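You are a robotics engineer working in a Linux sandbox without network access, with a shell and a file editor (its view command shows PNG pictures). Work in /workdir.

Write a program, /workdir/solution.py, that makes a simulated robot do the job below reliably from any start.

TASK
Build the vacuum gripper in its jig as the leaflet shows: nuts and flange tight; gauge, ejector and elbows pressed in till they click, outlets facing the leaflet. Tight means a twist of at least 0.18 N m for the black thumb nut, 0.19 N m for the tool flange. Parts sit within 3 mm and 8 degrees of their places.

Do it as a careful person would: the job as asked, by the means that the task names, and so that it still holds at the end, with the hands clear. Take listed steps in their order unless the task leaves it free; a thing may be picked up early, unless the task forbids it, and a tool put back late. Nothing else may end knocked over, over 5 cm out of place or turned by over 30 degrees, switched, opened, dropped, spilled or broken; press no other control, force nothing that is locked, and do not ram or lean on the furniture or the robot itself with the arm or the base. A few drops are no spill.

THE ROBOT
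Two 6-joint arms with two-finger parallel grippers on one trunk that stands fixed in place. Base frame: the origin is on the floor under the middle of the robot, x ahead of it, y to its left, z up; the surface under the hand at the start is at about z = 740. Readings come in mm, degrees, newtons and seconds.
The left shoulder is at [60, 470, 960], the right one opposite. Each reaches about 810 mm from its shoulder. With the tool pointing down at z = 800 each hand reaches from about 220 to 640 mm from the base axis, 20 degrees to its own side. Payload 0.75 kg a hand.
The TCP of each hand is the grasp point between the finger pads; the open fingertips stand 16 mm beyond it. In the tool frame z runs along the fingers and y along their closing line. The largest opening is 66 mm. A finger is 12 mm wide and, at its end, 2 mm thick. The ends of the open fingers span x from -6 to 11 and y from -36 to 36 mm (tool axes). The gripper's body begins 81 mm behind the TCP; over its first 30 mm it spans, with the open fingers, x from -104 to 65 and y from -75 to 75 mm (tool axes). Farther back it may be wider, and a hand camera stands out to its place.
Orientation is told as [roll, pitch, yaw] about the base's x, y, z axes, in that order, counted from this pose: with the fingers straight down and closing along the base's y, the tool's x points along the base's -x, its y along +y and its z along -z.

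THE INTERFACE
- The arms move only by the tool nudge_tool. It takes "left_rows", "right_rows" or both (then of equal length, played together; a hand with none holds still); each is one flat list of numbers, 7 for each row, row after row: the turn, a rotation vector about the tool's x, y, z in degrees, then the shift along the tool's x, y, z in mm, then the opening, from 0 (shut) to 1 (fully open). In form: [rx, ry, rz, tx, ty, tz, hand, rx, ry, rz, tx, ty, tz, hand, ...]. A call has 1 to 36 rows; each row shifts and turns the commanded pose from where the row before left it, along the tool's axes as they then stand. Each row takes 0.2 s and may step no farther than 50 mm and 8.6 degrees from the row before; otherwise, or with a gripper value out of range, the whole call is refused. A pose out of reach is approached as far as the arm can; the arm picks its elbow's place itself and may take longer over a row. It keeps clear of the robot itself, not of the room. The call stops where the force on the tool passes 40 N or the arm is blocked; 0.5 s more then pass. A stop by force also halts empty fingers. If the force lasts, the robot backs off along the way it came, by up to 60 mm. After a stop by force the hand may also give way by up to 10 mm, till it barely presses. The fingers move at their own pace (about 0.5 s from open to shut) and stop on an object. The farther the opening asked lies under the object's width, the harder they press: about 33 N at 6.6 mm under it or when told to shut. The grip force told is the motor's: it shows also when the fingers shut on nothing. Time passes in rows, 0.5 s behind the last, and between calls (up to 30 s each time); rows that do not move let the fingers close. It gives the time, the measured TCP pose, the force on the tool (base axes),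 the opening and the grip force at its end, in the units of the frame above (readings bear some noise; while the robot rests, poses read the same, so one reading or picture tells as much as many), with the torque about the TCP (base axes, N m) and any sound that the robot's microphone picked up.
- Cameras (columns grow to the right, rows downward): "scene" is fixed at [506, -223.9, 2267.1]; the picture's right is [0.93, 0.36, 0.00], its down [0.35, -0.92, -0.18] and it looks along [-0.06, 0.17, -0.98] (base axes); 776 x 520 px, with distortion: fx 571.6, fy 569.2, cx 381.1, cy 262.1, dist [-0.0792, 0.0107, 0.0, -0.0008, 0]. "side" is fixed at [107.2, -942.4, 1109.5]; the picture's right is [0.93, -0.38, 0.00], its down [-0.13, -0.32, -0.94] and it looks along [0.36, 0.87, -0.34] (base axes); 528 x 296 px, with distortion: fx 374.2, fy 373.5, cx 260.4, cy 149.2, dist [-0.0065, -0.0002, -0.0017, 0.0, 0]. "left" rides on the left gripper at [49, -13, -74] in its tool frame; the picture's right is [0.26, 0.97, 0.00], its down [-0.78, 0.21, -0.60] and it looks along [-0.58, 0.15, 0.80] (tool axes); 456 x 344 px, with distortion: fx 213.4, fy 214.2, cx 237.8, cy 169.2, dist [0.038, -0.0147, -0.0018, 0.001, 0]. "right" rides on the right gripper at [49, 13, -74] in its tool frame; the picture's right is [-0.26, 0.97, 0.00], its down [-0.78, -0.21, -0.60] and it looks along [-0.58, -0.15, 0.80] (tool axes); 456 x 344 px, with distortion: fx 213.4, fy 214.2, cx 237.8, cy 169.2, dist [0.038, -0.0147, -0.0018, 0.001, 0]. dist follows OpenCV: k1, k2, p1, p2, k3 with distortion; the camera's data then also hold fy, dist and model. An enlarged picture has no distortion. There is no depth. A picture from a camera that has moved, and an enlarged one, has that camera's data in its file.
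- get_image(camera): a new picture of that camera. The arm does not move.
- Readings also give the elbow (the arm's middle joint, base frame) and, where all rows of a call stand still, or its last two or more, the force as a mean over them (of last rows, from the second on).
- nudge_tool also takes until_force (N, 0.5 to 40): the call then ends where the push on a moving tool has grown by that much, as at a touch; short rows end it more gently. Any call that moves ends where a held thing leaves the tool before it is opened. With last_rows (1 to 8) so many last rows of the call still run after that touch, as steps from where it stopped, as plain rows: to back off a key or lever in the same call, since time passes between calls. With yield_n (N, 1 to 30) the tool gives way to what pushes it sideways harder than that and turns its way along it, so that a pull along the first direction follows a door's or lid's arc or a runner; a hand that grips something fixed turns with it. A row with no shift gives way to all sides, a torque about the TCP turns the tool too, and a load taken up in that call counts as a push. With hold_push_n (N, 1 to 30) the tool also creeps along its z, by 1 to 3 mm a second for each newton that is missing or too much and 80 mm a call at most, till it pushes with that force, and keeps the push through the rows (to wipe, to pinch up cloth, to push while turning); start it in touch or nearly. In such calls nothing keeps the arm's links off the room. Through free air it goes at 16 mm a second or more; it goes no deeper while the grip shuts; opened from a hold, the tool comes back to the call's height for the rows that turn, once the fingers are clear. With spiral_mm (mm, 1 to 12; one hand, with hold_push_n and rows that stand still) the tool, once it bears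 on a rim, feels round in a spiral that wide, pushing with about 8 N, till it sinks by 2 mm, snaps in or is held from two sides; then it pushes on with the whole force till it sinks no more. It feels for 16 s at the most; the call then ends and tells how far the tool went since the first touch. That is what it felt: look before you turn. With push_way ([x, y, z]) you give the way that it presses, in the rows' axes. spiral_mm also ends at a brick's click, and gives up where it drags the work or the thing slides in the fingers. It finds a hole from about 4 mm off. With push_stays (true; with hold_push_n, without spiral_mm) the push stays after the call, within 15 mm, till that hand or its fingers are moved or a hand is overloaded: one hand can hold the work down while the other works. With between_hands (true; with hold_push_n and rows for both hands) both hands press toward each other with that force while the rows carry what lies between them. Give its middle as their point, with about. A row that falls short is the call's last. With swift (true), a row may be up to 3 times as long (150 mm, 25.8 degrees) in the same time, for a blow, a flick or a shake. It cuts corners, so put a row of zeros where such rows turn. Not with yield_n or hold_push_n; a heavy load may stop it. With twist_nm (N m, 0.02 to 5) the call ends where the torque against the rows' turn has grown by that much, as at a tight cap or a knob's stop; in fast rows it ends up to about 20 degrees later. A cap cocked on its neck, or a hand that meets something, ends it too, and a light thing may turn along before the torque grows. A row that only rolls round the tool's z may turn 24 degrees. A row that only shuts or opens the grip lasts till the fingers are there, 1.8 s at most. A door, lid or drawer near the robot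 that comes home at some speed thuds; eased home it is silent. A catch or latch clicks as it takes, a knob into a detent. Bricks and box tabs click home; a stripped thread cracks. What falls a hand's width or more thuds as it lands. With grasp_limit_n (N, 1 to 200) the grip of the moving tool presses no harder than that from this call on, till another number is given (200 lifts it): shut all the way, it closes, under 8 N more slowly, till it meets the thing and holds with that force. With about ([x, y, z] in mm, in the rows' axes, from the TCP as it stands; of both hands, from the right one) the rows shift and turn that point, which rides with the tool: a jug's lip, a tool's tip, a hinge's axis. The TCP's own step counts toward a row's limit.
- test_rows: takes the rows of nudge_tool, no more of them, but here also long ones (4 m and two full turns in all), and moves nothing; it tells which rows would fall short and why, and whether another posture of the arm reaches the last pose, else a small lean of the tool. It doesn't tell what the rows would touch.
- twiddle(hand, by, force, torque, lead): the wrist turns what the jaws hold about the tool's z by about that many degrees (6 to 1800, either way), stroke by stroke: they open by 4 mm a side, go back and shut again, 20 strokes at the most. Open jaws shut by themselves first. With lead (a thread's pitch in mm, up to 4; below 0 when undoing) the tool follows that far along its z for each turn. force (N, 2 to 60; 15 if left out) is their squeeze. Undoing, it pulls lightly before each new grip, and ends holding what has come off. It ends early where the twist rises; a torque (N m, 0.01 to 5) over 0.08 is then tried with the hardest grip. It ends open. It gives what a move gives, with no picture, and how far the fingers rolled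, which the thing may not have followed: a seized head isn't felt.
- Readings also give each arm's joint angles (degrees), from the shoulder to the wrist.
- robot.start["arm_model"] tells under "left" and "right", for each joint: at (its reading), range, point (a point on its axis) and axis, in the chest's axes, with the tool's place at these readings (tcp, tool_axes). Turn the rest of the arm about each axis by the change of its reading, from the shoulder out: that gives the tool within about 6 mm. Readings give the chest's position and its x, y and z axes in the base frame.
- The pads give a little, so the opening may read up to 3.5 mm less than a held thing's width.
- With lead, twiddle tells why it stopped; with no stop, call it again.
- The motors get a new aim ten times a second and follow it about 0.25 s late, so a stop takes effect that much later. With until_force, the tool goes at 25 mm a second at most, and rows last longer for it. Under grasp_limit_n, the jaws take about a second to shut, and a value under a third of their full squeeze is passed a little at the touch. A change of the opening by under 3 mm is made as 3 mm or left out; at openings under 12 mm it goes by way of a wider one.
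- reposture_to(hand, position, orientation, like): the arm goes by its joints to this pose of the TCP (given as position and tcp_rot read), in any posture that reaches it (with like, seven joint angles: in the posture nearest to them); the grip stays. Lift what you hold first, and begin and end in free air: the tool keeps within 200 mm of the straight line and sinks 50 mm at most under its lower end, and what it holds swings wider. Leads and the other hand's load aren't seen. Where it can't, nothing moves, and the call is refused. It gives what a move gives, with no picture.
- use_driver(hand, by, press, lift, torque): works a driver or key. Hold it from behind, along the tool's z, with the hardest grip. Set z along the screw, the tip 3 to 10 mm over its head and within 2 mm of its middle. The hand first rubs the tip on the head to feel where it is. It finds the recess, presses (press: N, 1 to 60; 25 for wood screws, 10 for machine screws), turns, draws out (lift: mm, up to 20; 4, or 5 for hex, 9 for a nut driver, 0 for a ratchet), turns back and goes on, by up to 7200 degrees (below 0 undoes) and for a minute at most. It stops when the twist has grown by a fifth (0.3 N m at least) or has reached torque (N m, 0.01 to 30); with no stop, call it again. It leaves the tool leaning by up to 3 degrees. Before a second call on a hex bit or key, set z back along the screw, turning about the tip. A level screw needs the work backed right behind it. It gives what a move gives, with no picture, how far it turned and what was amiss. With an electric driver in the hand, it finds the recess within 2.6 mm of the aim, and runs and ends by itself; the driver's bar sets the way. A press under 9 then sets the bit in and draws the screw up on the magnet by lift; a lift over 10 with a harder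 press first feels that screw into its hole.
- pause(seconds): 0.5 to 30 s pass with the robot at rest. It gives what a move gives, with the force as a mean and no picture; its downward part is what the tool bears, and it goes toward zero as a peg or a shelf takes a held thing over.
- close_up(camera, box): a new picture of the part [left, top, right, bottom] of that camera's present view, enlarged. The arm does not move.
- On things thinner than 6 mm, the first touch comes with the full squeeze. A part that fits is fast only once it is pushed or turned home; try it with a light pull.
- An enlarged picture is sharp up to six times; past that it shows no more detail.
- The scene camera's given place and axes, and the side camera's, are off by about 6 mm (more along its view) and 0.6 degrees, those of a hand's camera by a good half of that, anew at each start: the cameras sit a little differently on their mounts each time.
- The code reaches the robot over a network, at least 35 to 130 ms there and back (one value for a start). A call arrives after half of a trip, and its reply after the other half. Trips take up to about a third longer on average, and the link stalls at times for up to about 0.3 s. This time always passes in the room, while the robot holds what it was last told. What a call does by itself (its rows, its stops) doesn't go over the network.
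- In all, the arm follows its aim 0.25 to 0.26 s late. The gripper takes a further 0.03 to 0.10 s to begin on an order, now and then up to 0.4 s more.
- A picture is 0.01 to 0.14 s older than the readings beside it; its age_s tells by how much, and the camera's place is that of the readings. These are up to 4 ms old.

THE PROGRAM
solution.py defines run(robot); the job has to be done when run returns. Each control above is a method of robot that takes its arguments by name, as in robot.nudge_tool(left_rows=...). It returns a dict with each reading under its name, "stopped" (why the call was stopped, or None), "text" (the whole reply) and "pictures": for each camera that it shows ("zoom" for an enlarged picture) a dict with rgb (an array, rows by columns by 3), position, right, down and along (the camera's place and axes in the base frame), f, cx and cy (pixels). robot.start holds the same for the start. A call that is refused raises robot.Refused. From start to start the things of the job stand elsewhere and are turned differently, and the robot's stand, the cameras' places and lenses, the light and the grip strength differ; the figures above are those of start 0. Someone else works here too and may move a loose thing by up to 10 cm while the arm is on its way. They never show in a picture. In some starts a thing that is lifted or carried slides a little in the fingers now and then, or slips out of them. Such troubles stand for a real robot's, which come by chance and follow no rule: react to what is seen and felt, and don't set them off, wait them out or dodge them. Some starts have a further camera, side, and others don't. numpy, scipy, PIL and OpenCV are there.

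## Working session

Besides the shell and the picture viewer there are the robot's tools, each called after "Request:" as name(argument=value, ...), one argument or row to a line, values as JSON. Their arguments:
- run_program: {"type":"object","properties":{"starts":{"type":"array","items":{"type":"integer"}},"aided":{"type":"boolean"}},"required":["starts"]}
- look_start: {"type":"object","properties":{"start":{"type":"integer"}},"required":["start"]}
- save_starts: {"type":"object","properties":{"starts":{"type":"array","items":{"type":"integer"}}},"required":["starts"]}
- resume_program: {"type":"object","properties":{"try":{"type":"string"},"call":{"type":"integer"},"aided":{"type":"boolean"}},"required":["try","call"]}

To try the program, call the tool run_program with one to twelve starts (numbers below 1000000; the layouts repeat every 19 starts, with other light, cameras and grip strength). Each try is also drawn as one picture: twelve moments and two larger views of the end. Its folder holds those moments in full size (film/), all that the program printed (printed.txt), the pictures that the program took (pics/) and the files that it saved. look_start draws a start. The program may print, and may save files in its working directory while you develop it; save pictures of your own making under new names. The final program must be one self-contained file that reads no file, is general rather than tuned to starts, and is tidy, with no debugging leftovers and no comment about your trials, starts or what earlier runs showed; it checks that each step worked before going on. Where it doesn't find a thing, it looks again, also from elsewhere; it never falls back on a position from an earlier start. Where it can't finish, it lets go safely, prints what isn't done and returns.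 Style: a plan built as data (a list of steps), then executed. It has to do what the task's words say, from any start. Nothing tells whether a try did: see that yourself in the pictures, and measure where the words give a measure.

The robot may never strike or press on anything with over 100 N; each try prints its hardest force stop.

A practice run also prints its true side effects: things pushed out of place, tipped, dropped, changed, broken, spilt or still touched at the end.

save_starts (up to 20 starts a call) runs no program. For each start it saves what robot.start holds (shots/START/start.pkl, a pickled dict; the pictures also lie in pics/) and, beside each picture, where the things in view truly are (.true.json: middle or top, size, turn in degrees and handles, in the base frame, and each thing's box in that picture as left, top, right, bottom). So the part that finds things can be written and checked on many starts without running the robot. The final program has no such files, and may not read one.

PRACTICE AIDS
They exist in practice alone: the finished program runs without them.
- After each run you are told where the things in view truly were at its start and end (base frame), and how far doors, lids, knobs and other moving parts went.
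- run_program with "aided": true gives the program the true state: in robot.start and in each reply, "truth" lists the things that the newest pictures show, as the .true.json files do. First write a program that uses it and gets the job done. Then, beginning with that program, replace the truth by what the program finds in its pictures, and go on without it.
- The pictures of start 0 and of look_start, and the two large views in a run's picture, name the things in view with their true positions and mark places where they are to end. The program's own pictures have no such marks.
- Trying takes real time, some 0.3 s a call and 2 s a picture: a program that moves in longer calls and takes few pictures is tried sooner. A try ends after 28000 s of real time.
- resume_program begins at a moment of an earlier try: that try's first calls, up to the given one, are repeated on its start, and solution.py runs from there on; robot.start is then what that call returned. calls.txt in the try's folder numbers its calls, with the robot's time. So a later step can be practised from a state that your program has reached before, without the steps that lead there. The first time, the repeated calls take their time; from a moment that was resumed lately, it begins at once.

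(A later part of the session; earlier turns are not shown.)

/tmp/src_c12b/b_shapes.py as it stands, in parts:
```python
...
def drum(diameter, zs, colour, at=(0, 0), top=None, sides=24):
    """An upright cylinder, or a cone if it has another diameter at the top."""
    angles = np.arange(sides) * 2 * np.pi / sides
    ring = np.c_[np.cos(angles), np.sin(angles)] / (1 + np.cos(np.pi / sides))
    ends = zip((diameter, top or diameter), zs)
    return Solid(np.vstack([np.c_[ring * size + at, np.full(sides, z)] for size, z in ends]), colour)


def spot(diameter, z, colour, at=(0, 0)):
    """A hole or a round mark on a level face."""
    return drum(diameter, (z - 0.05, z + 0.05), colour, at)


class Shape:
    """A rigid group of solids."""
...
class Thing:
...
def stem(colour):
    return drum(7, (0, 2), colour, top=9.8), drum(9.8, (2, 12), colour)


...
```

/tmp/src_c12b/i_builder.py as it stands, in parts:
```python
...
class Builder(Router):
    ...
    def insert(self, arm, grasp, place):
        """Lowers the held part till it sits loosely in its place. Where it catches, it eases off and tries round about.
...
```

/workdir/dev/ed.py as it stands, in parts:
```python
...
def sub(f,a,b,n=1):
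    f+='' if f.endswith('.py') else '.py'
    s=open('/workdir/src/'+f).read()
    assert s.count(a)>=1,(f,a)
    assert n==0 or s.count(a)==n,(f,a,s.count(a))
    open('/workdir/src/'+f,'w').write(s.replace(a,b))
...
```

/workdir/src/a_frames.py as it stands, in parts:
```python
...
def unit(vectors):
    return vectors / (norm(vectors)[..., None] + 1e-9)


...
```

```bash
cd /workdir; sed -n 1,192p src/b_shapes.py
```

```text
# ---------------------------------------------------------------------------- shapes

BEIGE = (180, 168, 146)
BLACK, DARK, GREY, LIGHT, WHITE = (35, 35, 35), (80, 80, 83), (150, 152, 156), (220, 220, 218), (240, 242, 248)
METAL, STEEL = (225, 225, 222), (172, 171, 168)
GREEN, BLUE, ORANGE, BRASS = (150, 200, 70), (55, 95, 190), (250, 130, 58), (205, 160, 75)
NAVY, BROWN = (20, 35, 90), (70, 50, 15)


class Solid:
    """A convex body. Its steep faces look darker; those of bare metal mirror the bench."""

    def __init__(self, corners, colour):
        self.corners, self.colour = np.array(corners, float), colour
        self.top, self.side = np.array(colour, float), 0.72 * np.array(BEIGE if colour == METAL else colour)
        hull = ConvexHull(self.corners)
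        planes = np.unique(hull.equations.round(5) + 0.0, axis=0)
        self.normals, self.offsets = planes[:, :3], -planes[:, 3]
        self.edge_ends, self.edge_normals = [], []
        for face, neighbours in enumerate(hull.neighbors):
            for k, other in enumerate(neighbours):
                normals = hull.equations[[face, other], :3]
                if other > face and normals[0] @ normals[1] < 0.9999:
                    self.edge_ends.append(self.corners[np.delete(hull.simplices[face], k)])
                    self.edge_normals.append(normals)

    def moved(self, T):
        return Solid(carry(T, self.corners), self.colour)


def box(xs, ys, zs, colour):
    return Solid(list(itertools.product(xs, ys, zs)), colour)


def drum(diameter, zs, colour, at=(0, 0), top=None, sides=24):
    """An upright cylinder, or a cone if it has another diameter at the top."""
    angles = np.arange(sides) * 2 * np.pi / sides
    ring = np.c_[np.cos(angles), np.sin(angles)] / (1 + np.cos(np.pi / sides))
    ends = zip((diameter, top or diameter), zs)
    return Solid(np.vstack([np.c_[ring * size + at, np.full(sides, z)] for size, z in ends]), colour)


def spot(diameter, z, colour, at=(0, 0)):
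    """A hole or a round mark on a level face."""
    return drum(diameter, (z - 0.05, z + 0.05), colour, at)


class Shape:
    """A rigid group of solids."""

    def __init__(self, *solids):
        self.solids = solids
        self.bodies = [s for s in solids if np.ptp(s.corners, axis=0).min() > 0.2]
        self.centres = np.array([s.corners.mean(0) for s in solids])
        self.radii = np.array([norm(s.corners - c).max() for s, c in zip(solids, self.centres)])
        self.corners = np.vstack([s.corners for s in solids])
        self.middle = (self.corners.min(0) + self.corners.max(0)) / 2
        self.radius = norm(self.corners - self.middle).max()
        self.edge_ends = np.vstack([s.edge_ends for s in solids])
        self.edge_normals = np.vstack([s.edge_normals for s in solids])
        self.edge_sharp = self.edge_normals.prod(1).sum(1) < 0.8
        dots = np.vstack([np.linspace(a, b, int(norm(b - a) / 8) + 2) for a, b in self.edge_ends])
        self.skin = dots[np.unique(np.round(dots / 8), axis=0, return_index=True)[1]]


@dataclass(eq=False)
class Thing:
    kind: str
    shape: Shape
    T: np.ndarray

    @property
    def middle(self):
        return carry(self.T, self.shape.middle)

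    def at(self, T):
        return Thing(self.kind, self.shape, T)


NESTS = (135, 45, -45, -135)


def jig_shape():
    solids = [box((-40, 40), (-200, 200), (0, 8), DARK)]
    solids += [spot(9, 8.6, LIGHT, at) for at in itertools.product((-27, 27), (-186, 186))]
    for y in NESTS:
        solids += [drum(50.2, (8, 13.4), GREY, (0, y)), spot(43, 13.4, DARK, (0, y))]
        profile = ((22.5, 8), (31.5, 8), (31.5, 35), (25.5, 35), (22.5, 32))
        solids += [Solid([(x, y + side * u, z) for x in (-15.6, 15.6) for u, z in profile], GREY) for side in (-1, 1)]
    return Shape(*solids)


def bar_shape():
    solids = [box((-20, 20), (-195, 195), (0, 20), METAL), spot(28, 20, BLUE, (0, 90)), spot(28, 20, ORANGE, (0, -90))]
    solids += [spot(11 if y in NESTS else 10.3, 20.05, BLACK, (0, y)) for y in (*NESTS, 177, 90, 0, -90, -177)]
    return Shape(*solids)


def stem(colour):
    return drum(7, (0, 2), colour, top=9.8), drum(9.8, (2, 12), colour)


def outlet(diameter, xs, z, colour):
    return drum(diameter, xs, colour).moved(shift(z=z) @ turn('y', 90))


SHAPES = {
    'jig': jig_shape(),
    'bar': bar_shape(),
    'holder': Shape(box((-80, 80), (-100, 100), (0, 16), DARK)),
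    'leaflet': Shape(Solid([(x, y, z) for y in (-211, 211) for x, z in ((0, 0), (150, 262), (185, 0))], LIGHT)),
    'plunger': Shape(drum(42, (0, 8), BLACK, top=26), drum(22, (8, 20), BLACK), box((-21.8, 21.8), (-21.8, 21.8), (20.4, 27.5), GREEN),
                     drum(9.8, (27.5, 92), GREY), drum(9.8, (92, 97), GREY, top=4.4)),
    'spring': Shape(drum(20.6, (1, 29.5), BLUE), spot(11.5, 29.5, NAVY)),
    'nut': Shape(drum(16.4, (0, 2), BRASS), drum(27.2, (2, 14), BLACK), spot(16.4, 14, BRASS),
                 spot(10.4, 14.05, BROWN), spot(10.4, 0, BROWN)),
    'flange': Shape(*stem(GREY), drum(26, (12, 40), METAL), drum(49.4, (40, 52), METAL)),
    'gauge': Shape(*stem(BRASS), drum(17, (12, 26), BRASS), drum(39.5, (26.5, 45.7), BLUE), spot(34, 45.7, WHITE)),
    'ejector': Shape(*stem(BRASS), box((-17.8, 17.8), (-9.8, 9.8), (12.2, 39.8), ORANGE), outlet(14, (17.8, 39.8), 28, WHITE)),
    'elbow': Shape(*stem(BRASS), drum(17.8, (12, 35), GREY), drum(17.8, (35, 38), GREY, top=12),
                   outlet(14.8, (0, 22), 29, GREY), outlet(12.4, (22, 25.8), 29, BLUE)),
}


LYING_FLANGE = Shape(*stem(GREY), drum(26, (12, 40), STEEL), drum(49.4, (40, 52), STEEL), spot(49.4, 52, BEIGE))


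def as_seen(thing):
    """The thing in the colours that it shows: on its side, the flange has grey walls and mirrors the bench in its face."""
    return Thing('flange', LYING_FLANGE, thing.T) if thing.kind == 'flange' and abs(thing.T[2, 2]) < 0.7 else thing


def resting(kind, *angles, axis='x'):
    """The poses of a part that rests on the bench, with its middle over the origin, tipped by these angles."""
    shape, tipped = SHAPES[kind], [turn(axis, angle) for angle in angles]
    return [shift(*-carry(T, shape.middle)[:2], -carry(T, shape.corners)[:, 2].min()) @ T for T in tipped]


# How many of each part there are, how many turns about its axis leave it alike and how it can rest.
COUNTS = {'plunger': 4, 'spring': 4, 'nut': 4, 'flange': 1, 'gauge': 1, 'ejector': 1, 'elbow': 2, 'bar': 1}
FOLDS = {'plunger': 4, 'spring': 24, 'nut': 24, 'flange': 24, 'gauge': 24, 'ejector': 1, 'elbow': 1, 'bar': 1}
RESTS = {'plunger': resting('plunger', 0, 90, 105), 'spring': resting('spring', 0, 90), 'nut': resting('nut', 0, 90, 180),
         'flange': resting('flange', 0, 67, 180), 'gauge': resting('gauge', 0, 90, 60, 180),
         'ejector': resting('ejector', 90, -90, 180) + resting('ejector', -90, axis='y'),
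         'elbow': resting('elbow', 90, -90), 'bar': resting('bar', 0)}
BODY = Thing('robot', Shape(box((-200, 175), (-640, 640), (0, 94), BLACK),
                            *(drum(180, (94, 260), BLACK, (60, y), sides=12) for y in (-470, 470))), np.eye(4))

# Sections of a finger in the hand's frame, from the tip back: z, least x, most x, inner y, outer y.
FINGER = np.array([(15.95, -1.94, 8.1, 0.0, 1.45), (-10.0, -10.9, 13.2, 2.45, 13.2), (-22.0, -15.5, 18.0, 3.4, 19.0),
                   (-36.0, -26.0, 27.0, 4.5, 25.0), (-70.0, -22.0, 20.0, 7.0, 26.5)])
TIP = np.array([2.8, 0.0, 16.0])


@lru_cache(maxsize=64)
def finger_shape(width, first, last):
    pairs = zip(FINGER[first:last], FINGER[first + 1:])
    return Shape(*(Solid([(x, side * (width / 2 + y), s[0]) for s in pair for x in s[1:3] for y in s[3:]], BLACK)
                   for pair in pairs for side in (-1, 1)))


def fingers(hand, width, first=0, last=4):
    return Thing('fingers', finger_shape(round(width, 1), first, last), hand)


@lru_cache(maxsize=None)
def gripper_balls(width):
    """Balls (x, y, z, radius) in the hand's frame that fill the fingers and, with a margin, the gripper and the wrist."""
    balls, sections = [], FINGER[::-1]
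    for z in (15, 11, 6, 0, -7, -15, -24, -35, -48, -60):
        low, high, inner, outer = (np.interp(z, sections[:, 0], sections[:, k]) for k in range(1, 5))
        radius = (outer - inner) / 2
        for x in np.linspace(low + radius, high - radius, 4):
            balls += [(x, side * (width / 2 + inner + radius), z, radius) for side in (-1, 1)]
    balls += [(x, y, -85, 20) for x in (-22, 10) for y in range(-63, 64, 18)]
    balls += [(50, y, -76, 20) for y in (-13, 13)]
    balls += [(x, 0, z, 30) for x, z in ((-55, -122), (-80, -114), (-98, -105))]
    balls += [(-8, 0, z, 49) for z in (-125, -165, -205)]
    return np.array(balls, float)


def clearance(centres, radii, things, limit=60.0):
    """How far balls stay from the things at least, up to the limit."""
    least = limit
    for thing in things:
        near = norm(centres - thing.middle) - radii < thing.shape.radius + least
        if near.any():
            local = carry(inverse(thing.T), centres[near])
            for solid in thing.shape.bodies:
                least = min(least, ((local @ solid.normals.T - solid.offsets).max(1) - radii[near]).min())
    return least
```

```bash
cd /workdir; cat src/c_vision.py
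```

```text
# ---------------------------------------------------------------------------- pictures

def tone(rgb):
    """Brightness and two colour differences."""
    mix = np.array([[1 / 3, 1.2, -0.6], [1 / 3, -1.2, -0.6], [1 / 3, 0.0, 1.2]], np.float32)
    return np.asarray(rgb, np.float32) @ mix


class View:
    """A picture and the camera that took it."""

    def __init__(self, rgb, T, focal, centre, distortion=(0, 0, 0, 0, 0)):
        self.rgb, self.T = rgb, T
        self.focal, self.centre = np.array(focal, float), np.array(centre, float)
        self.distortion = np.array(distortion, float)
        self.size = np.array(rgb.shape[1::-1])
        self.tones = None

    @classmethod
    def of(cls, picture):
        axes = np.array([picture['right'], picture['down'], picture['along']], float).T
        T = pose(Rotation.from_matrix(axes).as_matrix(), picture['position'] - BENCH)
        return cls(picture['rgb'], T, (picture['f'], picture.get('fy', picture['f'])),
                   (picture['cx'], picture['cy']), picture.get('dist', np.zeros(5)))

    @property
    def eye(self):
        return self.T[:3, 3]

    def project(self, points):
        local = (np.asarray(points, float) - self.eye) @ self.T[:3, :3]
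        x, y = (local[..., i] / np.maximum(local[..., 2], 1.0) for i in (0, 1))
        k1, k2, p1, p2, k3 = self.distortion
        r = np.minimum(x * x + y * y, 2.5)
        gain = 1 + r * (k1 + r * (k2 + r * k3))
        bent = np.stack([x * gain + 2 * p1 * x * y + p2 * (r + 2 * x * x),
                         y * gain + 2 * p2 * x * y + p1 * (r + 2 * y * y)], -1)
        return bent * self.focal + self.centre

    def rays(self, pixels):
        flat = (np.asarray(pixels, float).reshape(-1, 2) - self.centre) / self.focal
        if self.distortion.any() and len(flat):
            flat = cv2.undistortPoints(flat[:, None], np.eye(3), self.distortion)[:, 0]
        return unit(np.c_[flat, np.ones(len(flat))] @ self.T[:3, :3].T)

    def on_plane(self, pixels, height=0.0):
        rays = self.rays(pixels)
        return self.eye + rays * (height - self.eye[2]) / np.minimum(rays[:, 2:], -1e-3)

    def scale(self, point):
        """Pixels for each mm at that point."""
        return self.focal[0] / max((point - self.eye) @ self.T[:3, 2], 20.0)

    def holds(self, pixels, margin=3):
        return ((pixels > margin) & (pixels < self.size - 1 - margin)).all(-1)

    def balance(self, bench_colour):
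        """Scales the colours so that the bench top gets its reference colour."""
        self.gain = np.float32(np.array(BEIGE) / np.maximum(bench_colour, 20))
        self.tones = cv2.GaussianBlur(tone(self.rgb * self.gain), (0, 0), 0.7)

    def expect(self, colours):
        """The tones that these colours take in this picture."""
        return tone(np.minimum(colours, 255 * self.gain))

    def sample(self, pixels, image=None):
        grid = np.asarray(pixels, np.float32).reshape(len(pixels), -1, 2)
        image = self.tones if image is None else image
        values = cv2.remap(image, grid[..., 0], grid[..., 1], cv2.INTER_LINEAR, borderMode=cv2.BORDER_REPLICATE)
        return values.reshape(pixels.shape[:-1] + (3,))


def cast(eye, rays, things):
    """For each ray: how far it goes, the colour it meets and the index of that thing (-1: the bench)."""
    depth = np.where(rays[:, 2] < -1e-3, -eye[2] / np.minimum(rays[:, 2], -1e-3), 1e6)
    colour = np.tile(np.array(BEIGE, float), (len(rays), 1))
    owner = np.full(len(rays), -1)
    for index, thing in enumerate(things):
        origin, ways = carry(inverse(thing.T), eye), rays @ thing.T[:3, :3]
        offsets = thing.shape.centres - origin
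        near = (ways @ offsets.T > 0) & ((offsets ** 2).sum(1) - (ways @ offsets.T) ** 2 < thing.shape.radii ** 2)
        for k in np.flatnonzero(near.any(0)):
            solid, chosen = thing.shape.solids[k], np.flatnonzero(near[:, k])
            slope = ways[chosen] @ solid.normals.T
            reach = (solid.offsets - solid.normals @ origin) / np.where(abs(slope) < 1e-9, 1e-9, slope)
            entries = np.where(slope < 0, reach, -np.inf)
            entry = entries.max(1)
            hit = (entry > 0) & (entry < np.where(slope >= 0, reach, np.inf).min(1)) & (entry < depth[chosen])
            upward = solid.normals[entries[hit].argmax(1)] @ thing.T[2, :3]
            chosen = chosen[hit]
            depth[chosen], owner[chosen] = entry[hit], index
            colour[chosen] = solid.side + (solid.top - solid.side) * np.maximum(upward, -0.3)[:, None]
    return depth, colour, owner


@dataclass
class Outline:
    """Points on the visible edges of a thing (in its frame), with their normals and contrasts in a picture."""
    points: np.ndarray
    pixels: np.ndarray
    normals: np.ndarray
    contrasts: np.ndarray


def outline(view, thing, others, most=400):
    thing = as_seen(thing)
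    shape, eye = thing.shape, carry(inverse(thing.T), view.eye)
    facing = ((eye - shape.edge_ends[:, :1]) * shape.edge_normals).sum(-1) > 0
    ends = shape.edge_ends[(facing[:, 0] != facing[:, 1]) | (facing.all(1) & shape.edge_sharp)]
    tips = view.project(carry(thing.T, ends))
    lengths = norm(ends[:, 1] - ends[:, 0]) * (view.holds(tips, -view.size[0]).any(1))
    total = np.r_[0, np.cumsum(lengths)]
    count = int(np.clip(total[-1] * view.scale(thing.T[:3, 3]) / 2.5, 20, most))
    along = (np.arange(count) + 0.5) / count * total[-1]
    which = np.clip(np.searchsorted(total, along) - 1, 0, len(ends) - 1)
    ways = unit(ends[which, 1] - ends[which, 0])
    points = ends[which, 0] + ways * (along - total[which])[:, None]
    placed = carry(thing.T, points)
    pixels = view.project(placed)
    normals = unit(view.project(carry(thing.T, points + 0.05 * ways)) - pixels)[:, ::-1] * [1, -1]
    keep = view.holds(pixels)
    points, placed, pixels, normals = points[keep], placed[keep], pixels[keep], normals[keep]
    sides = np.r_[pixels + 1.2 * normals, pixels - 1.2 * normals, pixels]
    depth, colour, _ = cast(view.eye, view.rays(sides), [thing, *others])
    ahead, behind, _ = np.split(view.expect(colour), 3)
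    beyond = (depth - np.tile(norm(placed - view.eye), 3)).reshape(3, -1)
    leeway = 3 + 4 / view.scale(thing.middle)
    keep = (beyond[2] > -0.8) & (beyond[:2].min(0) > -leeway) & (norm(ahead - behind) > 22)
    return Outline(points[keep], pixels[keep], normals[keep], (ahead - behind)[keep])


def match_edges(view, line, reach):
    """Searches along each normal for the expected contrast; gives the offsets and which were found."""
    spacing = max(0.5, reach / 10)
    steps = np.arange(-np.ceil(reach / spacing) - 2, np.ceil(reach / spacing) + 3) * spacing
    strip = view.sample(line.pixels[:, None] + steps[:, None] * line.normals[:, None])
    rise = (strip[:, 2:] - strip[:, :-2]) / (2 * spacing)
    slope = (rise * unit(line.contrasts)[:, None]).sum(-1)
    before, here, after = slope[:, :-2], slope[:, 1:-1], slope[:, 2:]
    steps, enough = steps[2:-2], 1.5 + 0.03 * norm(line.contrasts)[:, None]
    peaks = (here >= before) & (here > after) & (here > enough) & (here > 0.4 * norm(rise[:, 1:-1]))
    merit = peaks * np.minimum(here, 5 * enough) * np.exp(-(steps / reach) ** 2)
    pick = np.arange(len(merit)), merit.argmax(1)
    bend = np.minimum(before[pick] - 2 * here[pick] + after[pick], -1e-6)
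    offsets = steps[pick[1]] + spacing * np.clip(0.5 * (before[pick] - after[pick]) / bend, -1, 1)
    return offsets, merit[pick] > 0


def slide_outline(view, line, reach):
    """The shift, up to reach pixels, that lays an outline best on the picture's edges. Hue counts more than shade."""
    spacing, stress = max(1.0, reach / 16), np.float32([0.45, 1, 1])
    blurred = cv2.GaussianBlur(view.tones, (0, 0), 0.7 * spacing) * stress
    steps = np.arange(-reach, reach + 0.1, spacing)
    shifts = np.stack(np.meshgrid(steps, steps), -1).reshape(-1, 2)
    few = slice(None, None, len(line.pixels) // 150 + 1)
    spots, across = line.pixels[few, None] + shifts, spacing * line.normals[few, None]
    rise = view.sample(spots + across, blurred) - view.sample(spots - across, blurred)
    agree = (rise * unit(line.contrasts[few] * stress)[:, None]).sum(-1) / (norm(rise) + 10)
    merit = (agree * view.holds(spots)).mean(0) * (1 - 0.08 * (norm(shifts) / reach) ** 2)
    return shifts[merit.argmax()], merit.max()


@dataclass
class Fit:
    """A measured pose, the share of the outline that was found and the information about its twist."""
    T: np.ndarray
    share: float = 0.0
    count: int = 0
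    information: np.ndarray = None


def track(views, thing, others, spread, frame=None, search=0.0, reach=2.5):
    """Fits the pose of a thing to its edges in the pictures.

    spread tells how far it may be off, as a twist in frame (at its middle, with the world's axes,
    unless given). search is how far to look for it first, reach how far to look for each edge.
    """
    frame = shift(*thing.middle) if frame is None else frame
    spread, local = np.array(spread, float), inverse(frame) @ thing.T
    placed = lambda twist: frame @ from_twist(twist) @ local
    twist, fit = np.zeros(6), Fit(thing.T)
    for stage in ([search] if search else []) + [reach, 0.6 * reach, 0.4 * reach, 0.0, 0.0]:
        rough = bool(search) and stage == search
        search, moved, data, count = 0.0, thing.at(placed(twist)), [], 0
        for view in views:
            line = outline(view, moved, others)
            if len(line.points) < 8:
                continue
            window = max(max(stage, 0.7) * view.scale(moved.middle), 2.0)
            if rough:
                offsets = line.normals @ slide_outline(view, line, window)[0]
                found, window = np.ones(len(offsets), bool), 4.0
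            else:
                offsets, found = match_edges(view, line, window)
            count += len(found)
            data.append((view, line.points[found], line.normals[found],
                         (line.pixels * line.normals).sum(1)[found] + offsets[found], np.full(found.sum(), window)))
        if sum(len(item[1]) for item in data) < 8:
            return Fit(thing.T)
        windows = np.concatenate([item[4] for item in data])

        def misfit(twist):
            T = placed(twist)
            return np.concatenate([(view.project(carry(T, points)) * normals).sum(1) - aims
                                   for view, points, normals, aims, _ in data])

        errors = misfit(twist)
        slopes = np.stack([misfit(twist + 0.01 * e) - errors for e in np.eye(6)], 1) / 0.01
        step = np.zeros(6)
        for width in (1.0, 0.5, 0.3, 0.25):
            weights = 1 / (1 + ((errors + slopes @ step) / (width * windows)) ** 2) / (0.25 * windows) ** 2
            weights *= min(1.0, 40 / len(weights))
            information = slopes.T @ (slopes * weights[:, None])
            step = -np.linalg.solve(information + np.diag(spread ** -2), slopes.T @ (weights * errors) + twist / spread ** 2)
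        twist = twist + step
        fit = Fit(placed(twist), (abs(errors + slopes @ step) < 0.6 * windows).sum() / count, count, information)
    return fit
```

```bash
cd /workdir; cat src/d_survey.py; cat /tmp/r0.txt | tail -n 5; cat /tmp/r1.txt | tail -n 5; cat dev/reg.py
```

```text
# ---------------------------------------------------------------------------- the map from the scene camera

AREA = (150.0, 950.0), (-740.0, 740.0)
GRAIN = 0.7


def overhead(eye, rgb=None):
    """A view straight down from that place that covers the working area."""
    (near, far), (right, left) = AREA
    if rgb is None:
        rgb = np.zeros((int((far - near) / GRAIN), int((left - right) / GRAIN), 3), np.uint8)
    axes = np.array([[0, -1, 0], [-1, 0, 0], [0, 0, -1]])
    return View(rgb, pose(axes, eye), [eye[2] / GRAIN] * 2, ((left - eye[1]) / GRAIN, (far - eye[0]) / GRAIN))


def stitch(tiles):
    """Joins enlarged pictures of one camera into an overhead view."""
    view = overhead(tiles[0].eye)
    total, weights = np.zeros(view.rgb.shape, np.float32), np.zeros(view.rgb.shape[:2], np.float32)
    for tile in tiles:
        corners = np.array([[0, 0], [1, 0], [1, 1], [0, 1]]) * (tile.size - 1)
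        warp = cv2.getPerspectiveTransform(np.float32(corners), np.float32(view.project(tile.on_plane(corners))))
        ramps = [np.minimum(np.arange(n), np.arange(n)[::-1]) for n in tile.size]
        weight = cv2.warpPerspective(np.float32(np.minimum(ramps[0], ramps[1][:, None])), warp, view.size)
        total += cv2.warpPerspective(tile.rgb, warp, view.size) * weight[..., None]
        weights += weight
    view.rgb = np.uint8(total / np.maximum(weights, 1e-3)[..., None] + 0.5)
    return view


def scan(robot):
    """Takes enlarged scene pictures over the whole working area and joins them."""
    scene = View.of(robot.start['pictures']['scene'])
    grid = [(x, y, 0) for x in np.linspace(*AREA[0], 30) for y in np.linspace(*AREA[1], 50)]
    pixels = scene.project(grid)
    pixels = pixels[scene.holds(pixels, 0)]
    size = scene.size / np.clip(1 / (GRAIN * scene.scale(np.array([450.0, 0, 0]))), 2, 6)
    low, high = np.maximum(pixels.min(0) - 4, 0), np.minimum(pixels.max(0) + 4, scene.size)
    starts = [np.linspace(a, b - s, int(np.ceil((b - a - s) / (0.92 * s))) + 1) for a, b, s in zip(low, high, size)]
    tiles = []
    for corner in itertools.product(*starts):
        if (abs(pixels - corner - size / 2) < size / 2).all(1).any():
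            window = [float(value) for value in (*corner, *(corner + size))]
            tiles.append(View.of(robot.close_up(camera='scene', box=window)['pictures']['zoom']))
    view = stitch(tiles)
    middle = view.sample(view.project([(x, y, 0) for x in range(280, 680, 10) for y in range(-560, 560, 10)]), view.rgb)
    view.balance(np.median(middle[middle.any(1)], 0))
    return view


def blanked(view, things):
    """The view, blacked out where it shows these things."""
    grid = np.stack(np.meshgrid(*(np.arange(2, n, 4) for n in view.size)), -1)
    covered = cv2.dilate(np.uint8(render(view, things, grid)[1] >= 0), np.ones((5, 5)))
    view.rgb = view.rgb * (cv2.resize(covered, view.size, interpolation=cv2.INTER_NEAREST) == 0)[..., None]
    return view


def render(view, things, pixels):
    _, colour, owner = cast(view.eye, view.rays(pixels), things)
    return view.expect(colour).reshape(pixels.shape[:2] + (3,)), owner.reshape(pixels.shape[:2])


def find_large(view, kind, yaws, known, centre=(480, 0)):
    """Finds a large flat thing anywhere in an overhead view by its whole look."""
    step, shape = 5, SHAPES[kind]
    image = cv2.resize(view.tones, None, fx=1 / step, fy=1 / step, interpolation=cv2.INTER_AREA)
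    for thing in known:
        covered = cv2.convexHull(np.int32(view.project(carry(thing.T, thing.shape.corners)) / step))
        cv2.fillConvexPoly(image, covered, tone(BEIGE).tolist())
    image = np.clip(image - tone(BEIGE), -70, 70)
    margin, found = 40, []
    image = cv2.copyMakeBorder(image, *[margin] * 4, cv2.BORDER_CONSTANT)
    for yaw in yaws:
        thing = Thing(kind, shape, shift(*centre) @ turn('z', yaw))
        corners = view.project(carry(thing.T, shape.corners))
        low, high = corners.min(0) - 4 * step, corners.max(0) + 4 * step
        grid = np.stack(np.meshgrid(*(np.arange(a, b, step / 2) for a, b in zip(low, high))), -1)
        look = cv2.resize(render(view, [thing], grid)[0], None, fx=0.5, fy=0.5, interpolation=cv2.INTER_AREA)
        look = np.clip(look - tone(BEIGE), -70, 70)
        mask = cv2.dilate(np.float32(norm(look) > 5), np.ones((7, 7)))
        product = cv2.matchTemplate(image, look, cv2.TM_CCORR)
        power = cv2.matchTemplate((image ** 2).sum(-1), mask, cv2.TM_CCORR) + 100 * mask.sum()
        _, likeness, _, corner = cv2.minMaxLoc(product / np.sqrt(power * (look ** 2).sum()))
        moved = (np.array(corner) - margin + 0.25) * step - low
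        way = np.diff(view.on_plane([low, low + moved], shape.middle[2]), axis=0)[0]
        found.append((likeness, thing.at(shift(*way) @ thing.T)))
    fits = []
    for _, thing in sorted(found, key=lambda item: -item[0])[:3]:
        fits.append(track([view], thing, known, (10, 10, 0.01, 0.01, 0.01, 5), reach=12))
        fits[-1] = track([view], thing.at(fits[-1].T), known, (3, 3, 0.01, 0.01, 0.01, 2))
    best = max(fits, key=lambda fit: fit.share * fit.count)
    return Thing(kind, shape, best.T), best


def find_bar(view, known):
    """Finds the bar and tells its ends apart by the two coloured rings."""
    bar, fit = find_large(view, 'bar', range(0, 360, 4), known)
    rings = [view.sample(view.project(carry(bar.T @ shift(0, y, 20), drum(20, (0, 0.1), BLUE).corners)))[:, 2].mean()
             for y in (90, -90)]
    return bar.at(bar.T @ turn('z', 0 if rings[0] > rings[1] else 180)), fit


# Each colour, with the most glare that is expected on it.
PALETTE = {BEIGE: 0.0, BLACK: 0.45, DARK: 0.3, GREY: 0.3, LIGHT: 0.2, WHITE: 0.2, METAL: 0.2, STEEL: 0.3,
           GREEN: 0.35, BLUE: 0.3, ORANGE: 0.5, BRASS: 0.7, NAVY: 0.2, BROWN: 0.3}
# In glare, little but its bolt holes shows of the flange from afar.
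DRILLED = Shape(*SHAPES['flange'].solids, *(spot(5.6, 52, BLACK, at) for at in itertools.product((-12.4, 12.4), repeat=2)))


def find_bench(bare):
    """The mask of the bench top, from that of its bare patches. Its near edge is the straight front of the robot's base."""
    rim = max(cv2.findContours(bare, cv2.RETR_EXTERNAL, cv2.CHAIN_APPROX_SIMPLE)[0], key=cv2.contourArea)
    bench = cv2.erode(cv2.fillConvexPoly(np.zeros(bare.shape, np.uint8), cv2.convexHull(rim), 1), np.ones((5, 5)))
    columns = np.flatnonzero(bare.any(0))
    edge = siegelslopes([np.flatnonzero(bare[:, column])[-1] for column in columns], columns)
    rows, columns = np.indices(bare.shape)
    return (bench > 0) & (rows < edge.intercept + edge.slope * columns)


class Survey:
    """Explains an overhead view, thing by thing. costs tells for each colour how badly it fits each pixel."""

    def __init__(self, view, bench=None):
        self.view = view
        small = cv2.resize(view.rgb, None, fx=0.5, fy=0.5, interpolation=cv2.INTER_AREA)
        seen = cv2.erode(np.uint8(small.max(-1) > 0), np.ones((5, 5))) > 0
        ratios = small * view.gain / BEIGE
        bare = (np.ptp(ratios, axis=-1) < 0.11 * ratios.mean(-1)) & (abs(ratios.mean(-1) - 0.9) < 0.35)
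        bare = cv2.morphologyEx(np.uint8(bare), cv2.MORPH_OPEN, np.ones((11, 11)))
        self.bench = (find_bench(bare) if bench is None else bench) & seen
        light = cv2.blur(ratios.mean(-1) * bare, (91, 91)) + 1e-3
        light /= cv2.blur(np.float32(bare), (91, 91)) + 1e-3
        levels = np.minimum(small * view.gain / light[..., None] // 5, 63).astype(int)
        levels, index = np.unique(levels.reshape(-1, 3) @ [4096, 64, 1], return_inverse=True)
        tones = tone(np.stack([levels // 4096, levels // 64 % 64, levels % 64], -1) * 5 + 2.5) * [0.6, 1, 1]
        self.costs = {}
        for colour, most in PALETTE.items():
            least, shades = np.full(len(levels), 30.0), np.arange(0.45, 1.21 if np.ptp(colour) > 100 else 1.06, 0.05)
            for shade, glare in itertools.product(shades, np.linspace(0, most, 10)):
                look = view.expect(shade * np.array(colour) + 255 * glare) * [0.6, 1, 1]
                least = np.minimum(least, norm(tones - look) + 15 * glare + 12 * abs(shade - 1))
            self.costs[colour] = np.float32(least[index].reshape(bare.shape)) * self.bench
        self.unexplained = self.costs[BEIGE].copy()
        self.things = []

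    def paint(self, thing, corner=(0, 0), size=None):
        """For each colour of a thing, a mask of where it shows."""
        solids = as_seen(thing).shape.solids
        colours = list({solid.colour: 0 for solid in solids})
        canvas = np.zeros(self.bench.shape if size is None else size[::-1], np.uint8)
        for solid in sorted(solids, key=lambda solid: carry(thing.T, solid.corners)[:, 2].max()):
            pixels = (self.view.project(carry(thing.T, solid.corners)) - 0.5) / 2 - corner
            cv2.fillConvexPoly(canvas, cv2.convexHull(np.int32(16 * pixels + 0.5)), 1 + colours.index(solid.colour), shift=4)
        return {colour: canvas == 1 + k for k, colour in enumerate(colours)}

    def accept(self, thing, margin=3):
        """Adds a thing; its pixels are explained from now on."""
        self.things.append(thing)
        for colour, mask in self.paint(thing).items():
            mask = cv2.dilate(np.uint8(mask), np.ones((margin, margin))) > 0
            self.unexplained[mask] = np.minimum(self.unexplained, self.costs[colour] * (thing.kind != 'leaflet'))[mask]

    def find_leaflet(self):
        """The wedge that covers the most of what is not bench, beyond the work."""
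        foreign = cv2.morphologyEx(np.uint8(self.unexplained > 20), cv2.MORPH_CLOSE, np.ones((5, 5)))
        merit = cv2.resize(np.float32(foreign - 0.5) * self.bench, None, fx=0.25, fy=0.25, interpolation=cv2.INTER_AREA)
        margin, best = 60, (-np.inf, None)
        merit = cv2.copyMakeBorder(merit, *[margin] * 4, cv2.BORDER_CONSTANT)
        place = np.array([700.0, 0.0, 0.0])
        for yaws in (range(-45, 46, 5), range(-45, 46), range(-45, 46)):
            best = -np.inf, None
            for yaw in yaws:
                leaflet = Thing('leaflet', SHAPES['leaflet'], shift(*place) @ turn('z', yaw))
                pixels = self.view.project(carry(leaflet.T, leaflet.shape.corners)) / 8
                low = pixels.min(0)
                wedge = cv2.fillConvexPoly(np.zeros(np.int32(np.ptp(pixels, axis=0))[::-1] + 2, np.float32),
                                           cv2.convexHull(np.int32(pixels - low + 0.5)), 1)
                _, covered, _, corner = cv2.minMaxLoc(cv2.matchTemplate(merit, wedge, cv2.TM_CCORR))
                way = np.diff(self.view.on_plane([8 * low, 8 * (np.array(corner) - margin + 0.5)]), axis=0)[0]
                best = max(best, (covered, leaflet.at(shift(*way) @ leaflet.T)), key=lambda item: item[0])
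            place = best[1].T[:3, 3]
        return best[1]

    def match(self, thing, reach):
        """Slides a thing by up to reach pixels to where it explains the most; gives that gain and the thing there."""
        pixels = (self.view.project(carry(thing.T, thing.shape.corners)) - 0.5) / 2
        corner = np.int32(pixels.min(0)) - 1
        size = np.int32(pixels.max(0)) + 2 - corner
        centre = [float(value) for value in corner + (size - 1) / 2]
        window = lambda image: cv2.getRectSubPix(image, (size + 2 * reach).tolist(), centre)
        gain = sum(cv2.matchTemplate(window(self.unexplained) - window(self.costs[colour]), np.float32(mask), cv2.TM_CCORR)
                   for colour, mask in self.paint(thing, corner, size).items())
        _, best, _, at = cv2.minMaxLoc(gain)
        way = np.diff(self.view.on_plane([2 * corner, 2 * (corner + at - reach)], thing.middle[2]), axis=0)[0]
        return best, thing.at(shift(*way) @ thing.T)

    def candidates(self, kind, count):
        """The likeliest poses for parts of a kind."""
        shape, fold = (DRILLED, 4) if kind == 'flange' else (SHAPES[kind], FOLDS[kind])
        masks, found = self.paint(Thing(kind, shape, shift(450) @ RESTS[kind][0])), []
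        hints = sum(np.sqrt(mask.sum()) * cv2.GaussianBlur(np.maximum(self.unexplained - self.costs[colour] - 4, 0), (0, 0), 7)
                    for colour, mask in masks.items())
        for _ in range(count + 4):
            pixel = cv2.minMaxLoc(hints)[3]
            cv2.circle(hints, pixel, 20, 0, -1)
            place = self.view.on_plane([2 * np.array(pixel)], 15)[0] * [1, 1, 0]
            for rest in RESTS[kind]:
                tried = [self.match(Thing(kind, shape, shift(*place) @ turn('z', yaw) @ rest), 16)
                         for yaw in range(0, 360 // fold if abs(rest[2, 2]) > 0.99 else 360, 15)]
                found += [thing for gain, thing in sorted(tried, key=lambda item: -item[0])[:2] if gain > 0]
        return found

    def find_parts(self, wanted):
        """Finds up to so many parts of each kind, the plainest first."""
        pool, wanted = [], dict(wanted)
        for kind, count in wanted.items():
            for thing in self.candidates(kind, count) if count else []:
                fit = track([self.view], thing, self.things, (2, 2, 0.01, 0.01, 0.01, 6), search=5, reach=3)
                usual = abs(thing.T[2, 2] - RESTS[kind][0][2, 2]) < 0.1
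                if fit.share > 0.35:
                    pool.append((fit.share * (1.0 if usual else 0.85), thing.at(fit.T)))
        found = []
        while pool:
            merits = [share ** 2 * (self.match(thing, 1)[0] + 500 * share) for share, thing in pool]
            if max(merits) < 300:
                break
            share, part = pool[int(np.argmax(merits))]
            self.accept(part)
            part.shape = SHAPES[part.kind]
            found.append(part)
            wanted[part.kind] -= 1
            pool = [item for item in pool if wanted[item[1].kind] and norm(item[1].middle[:2] - part.middle[:2]) > 17]
        return found + (self.find_parts(wanted) if found else [])


def bedded(part, plates):
    """The part as it comes to rest, tipped if need be, on the bench and on these flat things."""
    dots = np.vstack([np.linspace(a, b, int(norm(b - a) / 2.5) + 2) for a, b in part.shape.edge_ends])
    tips = np.array(list(itertools.product(range(-40, 41, 4), repeat=2)))
    centre = carry(part.T, part.shape.skin.mean(0))
    poses = shift(*centre) @ turn('x', tips[:, 0]) @ turn('y', tips[:, 1]) @ shift(*-centre) @ part.T
    points = np.array([carry(T, dots) for T in poses])
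    lifts = -points[..., 2]
    for plate in plates:
        *half, height = plate.shape.solids[0].corners.max(0)
        lifts = np.where((abs(carry(inverse(plate.T), points)[..., :2]) < half).all(-1), height - points[..., 2], lifts)
    best = (lifts.max(1) + 0.02 * norm(tips)).argmin()
    return shift(z=lifts[best].max()) @ poses[best]


def gap_between(thing, others, limit):
    points = carry(thing.T, thing.shape.skin)
    return clearance(points, np.zeros(len(points)), others, limit)


def is_round(thing):
    """Whether a turn about the vertical leaves the thing alike."""
    return FOLDS.get(thing.kind) == 24 and abs(thing.T[2, 2]) > 0.9

import sys;sys.path.insert(0,'/workdir/dev')
from sv import *
import dv
# usage: reg.py tag part(0/1)
runs=sorted(os.path.basename(r) for r in glob.glob('/workdir/runs/03[678]_start*')+glob.glob('/workdir/runs/04[06]_start*') if glob.glob(r+'/pics/010_zoom.png'))
out={}
for run in runs[int(sys.argv[2])::2]:
    f='/tmp/reg/%s.pkl'%run
    if not os.path.exists(f):
        v=first_scan(run);s=prepared(v);os.makedirs('/tmp/reg',exist_ok=True);pickle.dump((v,[(t.kind,t.T) for t in s.things]),open(f,'wb'))
    v,known=pickle.load(open(f,'rb'));s=Survey(v)
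    for k,T in known: s.accept(Thing(k,SHAPES[k],T),15 if k=='leaflet' else 7)
    w=dict(COUNTS);w.pop('bar');u=s.unexplained.copy();P=s.find_parts(w);s.unexplained=u
    out[run]=[(p.kind,p.T,track([v],p,[o for o in s.things if o is not p],(1,1,.01,.01,.01,2)).share,s.match(p,0)[0]/sum(m.sum() for m in s.paint(p).values())) for p in P]
pickle.dump(out,open('/tmp/reg/out_%s_%s.pkl'%tuple(sys.argv[1:3]),'wb'))
```

```bash
cd /workdir; cat dev/ed.py; python3 - <<'E'
import sys;sys.path.insert(0,'dev')
from ed import *
sub('b_shapes',"""LYING_FLANGE = Shape(*stem(GREY), drum(26, (12, 40), STEEL), drum(49.4, (40, 52), STEEL), spot(49.4, 52, BEIGE))


def as_seen(thing):
    \"\"\"The thing in the colours that it shows: on its side, the flange has grey walls and mirrors the bench in its face.\"\"\"
    return Thing('flange', LYING_FLANGE, thing.T) if thing.kind == 'flange' and abs(thing.T[2, 2]) < 0.7 else thing
""","""LYING_FLANGE = {face: Shape(*stem(GREY), drum(26, (12, 40), STEEL), drum(49.4, (40, 52), STEEL), spot(49.4, 52, face))
                for face in (BEIGE, STEEL)}


def as_seen(thing, eye):
    \"\"\"The thing in the colours that it shows: on its side, the flange has grey walls, and its face may mirror the bench.\"\"\"
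    if thing.kind != 'flange' or abs(thing.T[2, 2]) > 0.7:
        return thing
    ray, normal = unit(thing.middle - eye), thing.T[:3, 2]
    mirrored = ray - 2 * (ray @ normal) * normal
    return Thing('flange', LYING_FLANGE[BEIGE if mirrored[2] < -0.25 else STEEL], thing.T)
""")
sub('c_vision',"thing = as_seen(thing)","thing = as_seen(thing, view.eye)")
sub('d_survey',"as_seen(thing).shape","as_seen(thing, self.view.eye).shape")
E
grep -n as_seen src/*.py dev/*.py; cat src/a_frames.py
```

```text
import re
def sub(f,a,b,n=1):
    f+='' if f.endswith('.py') else '.py'
    s=open('/workdir/src/'+f).read()
    assert s.count(a)>=1,(f,a)
    assert n==0 or s.count(a)==n,(f,a,s.count(a))
    open('/workdir/src/'+f,'w').write(s.replace(a,b))
def between_(f,a,b,new):
    f+='' if f.endswith('.py') else '.py'
    s=open('/workdir/src/'+f).read();i=s.index(a);j=s.index(b,i) if b else len(s)
    open('/workdir/src/'+f,'w').write(s[:i]+new+s[j:])
src/b_shapes.py:129:def as_seen(thing, eye):
src/c_vision.py:106:    thing = as_seen(thing, view.eye)
src/d_survey.py:149:        solids = as_seen(thing, self.view.eye).shape.solids
"""Builds the vacuum gripper of the leaflet in its jig.

The scene camera maps the bench. Each arm is then calibrated against the jig with its hand
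camera, and every part is measured again before it is gripped, in the fingers and in its place.
Lengths are in mm and angles in degrees. The world frame is the base frame raised to the bench top.
"""
import itertools
from dataclasses import dataclass, field
from functools import lru_cache

import cv2
import numpy as np
from scipy.optimize import least_squares
from scipy.spatial import ConvexHull
from scipy.spatial.transform import Rotation
from scipy.stats import siegelslopes

BENCH = np.array([0.0, 0.0, 740.0])
UP = np.array([0.0, 0.0, 1.0])


class Trouble(Exception):
    """A step did not go as planned and may be tried again."""


# ---------------------------------------------------------------------------- poses

def pose(rotation=np.eye(3), position=(0, 0, 0)):
    T = np.eye(4)
    T[:3, :3], T[:3, 3] = rotation, position
    return T


def shift(x=0.0, y=0.0, z=0.0):
    return pose(position=(x, y, z))


def turn(axis, degrees):
    """The turn about one axis; an array of angles gives a stack of poses."""
    angle = np.radians(degrees)
    i, j = {'x': (1, 2), 'y': (2, 0), 'z': (0, 1)}[axis]
    T = np.tile(np.eye(4), np.shape(angle) + (1, 1))
    T[..., i, i] = T[..., j, j] = np.cos(angle)
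    T[..., j, i], T[..., i, j] = np.sin(angle), -np.sin(angle)
    return T


inverse = np.linalg.inv


def carry(T, points):
    return np.asarray(points, float) @ T[:3, :3].T + T[:3, 3]


def from_twist(twist):
    """The pose for a shift and a rotation vector."""
    return pose(cv2.Rodrigues(np.radians(twist[3:]))[0], twist[:3])


def to_twist(T):
    return np.r_[T[:3, 3], Rotation.from_matrix(T[:3, :3]).as_rotvec(degrees=True)]


def between(A, B, share):
    return A @ from_twist(share * to_twist(inverse(A) @ B))


def heading(vector):
    return np.degrees(np.arctan2(vector[1], vector[0]))


def wrap(degrees, period=360.0):
    return (degrees + period / 2) % period - period / 2


def tilt(T):
    return np.degrees(np.arccos(np.clip(T[2, 2], -1, 1)))


def norm(vectors):
    return np.linalg.norm(vectors, axis=-1)


def unit(vectors):
    return vectors / (norm(vectors)[..., None] + 1e-9)


DOWN = turn('y', 180)
```

```bash
cd /workdir; ls runs/046_start241; grep -n -i "stop\|force" runs/046_start241/printed.txt | head -20; cat dev/ts.py | head -30
```

```text
calls.txt
ck0.pkl
ck1.pkl
ck10.pkl
ck11.pkl
ck12.pkl
ck13.pkl
ck14.pkl
ck15.pkl
ck16.pkl
ck17.pkl
ck18.pkl
ck19.pkl
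ck2.pkl
ck20.pkl
ck21.pkl
ck22.pkl
ck23.pkl
ck24.pkl
ck25.pkl
ck26.pkl
ck27.pkl
ck28.pkl
ck29.pkl
ck3.pkl
ck4.pkl
ck5.pkl
ck6.pkl
ck7.pkl
ck8.pkl
ck9.pkl
film
film.png
out.txt
ov
pics
printed.txt
scan1599.pkl
scan20.pkl
solution.py
start.pkl
trace.pkl
import sys,glob,pickle,numpy as np
np.set_printoptions(precision=1,suppress=True,linewidth=220)
d=glob.glob('/workdir/runs/%s*'%sys.argv[1])[0];tr=pickle.load(open(d+'/trace.pkl','rb'));c0=None
for a in sys.argv[2:]:
    lo,hi=map(int,a.split('-'));print('--',a)
    for t in tr:
        if lo<=t[0]<=hi:
            T=t[6];c=T[:3,:3]@[2.8,0,13]+T[:3,3];c0=c if c0 is None else c0
            print(t[0],t[3][:5],c-c0,'yaw %.0f'%np.degrees(np.arctan2(T[1,1],T[0,1])),'q',t[5].round().astype(int),'F',t[8][:3].round().astype(int),'tw %.2f Mz %.2f'%(T[:3,2]@t[8][3:]/T[2,2],t[8][5]),'w',t[9])
```

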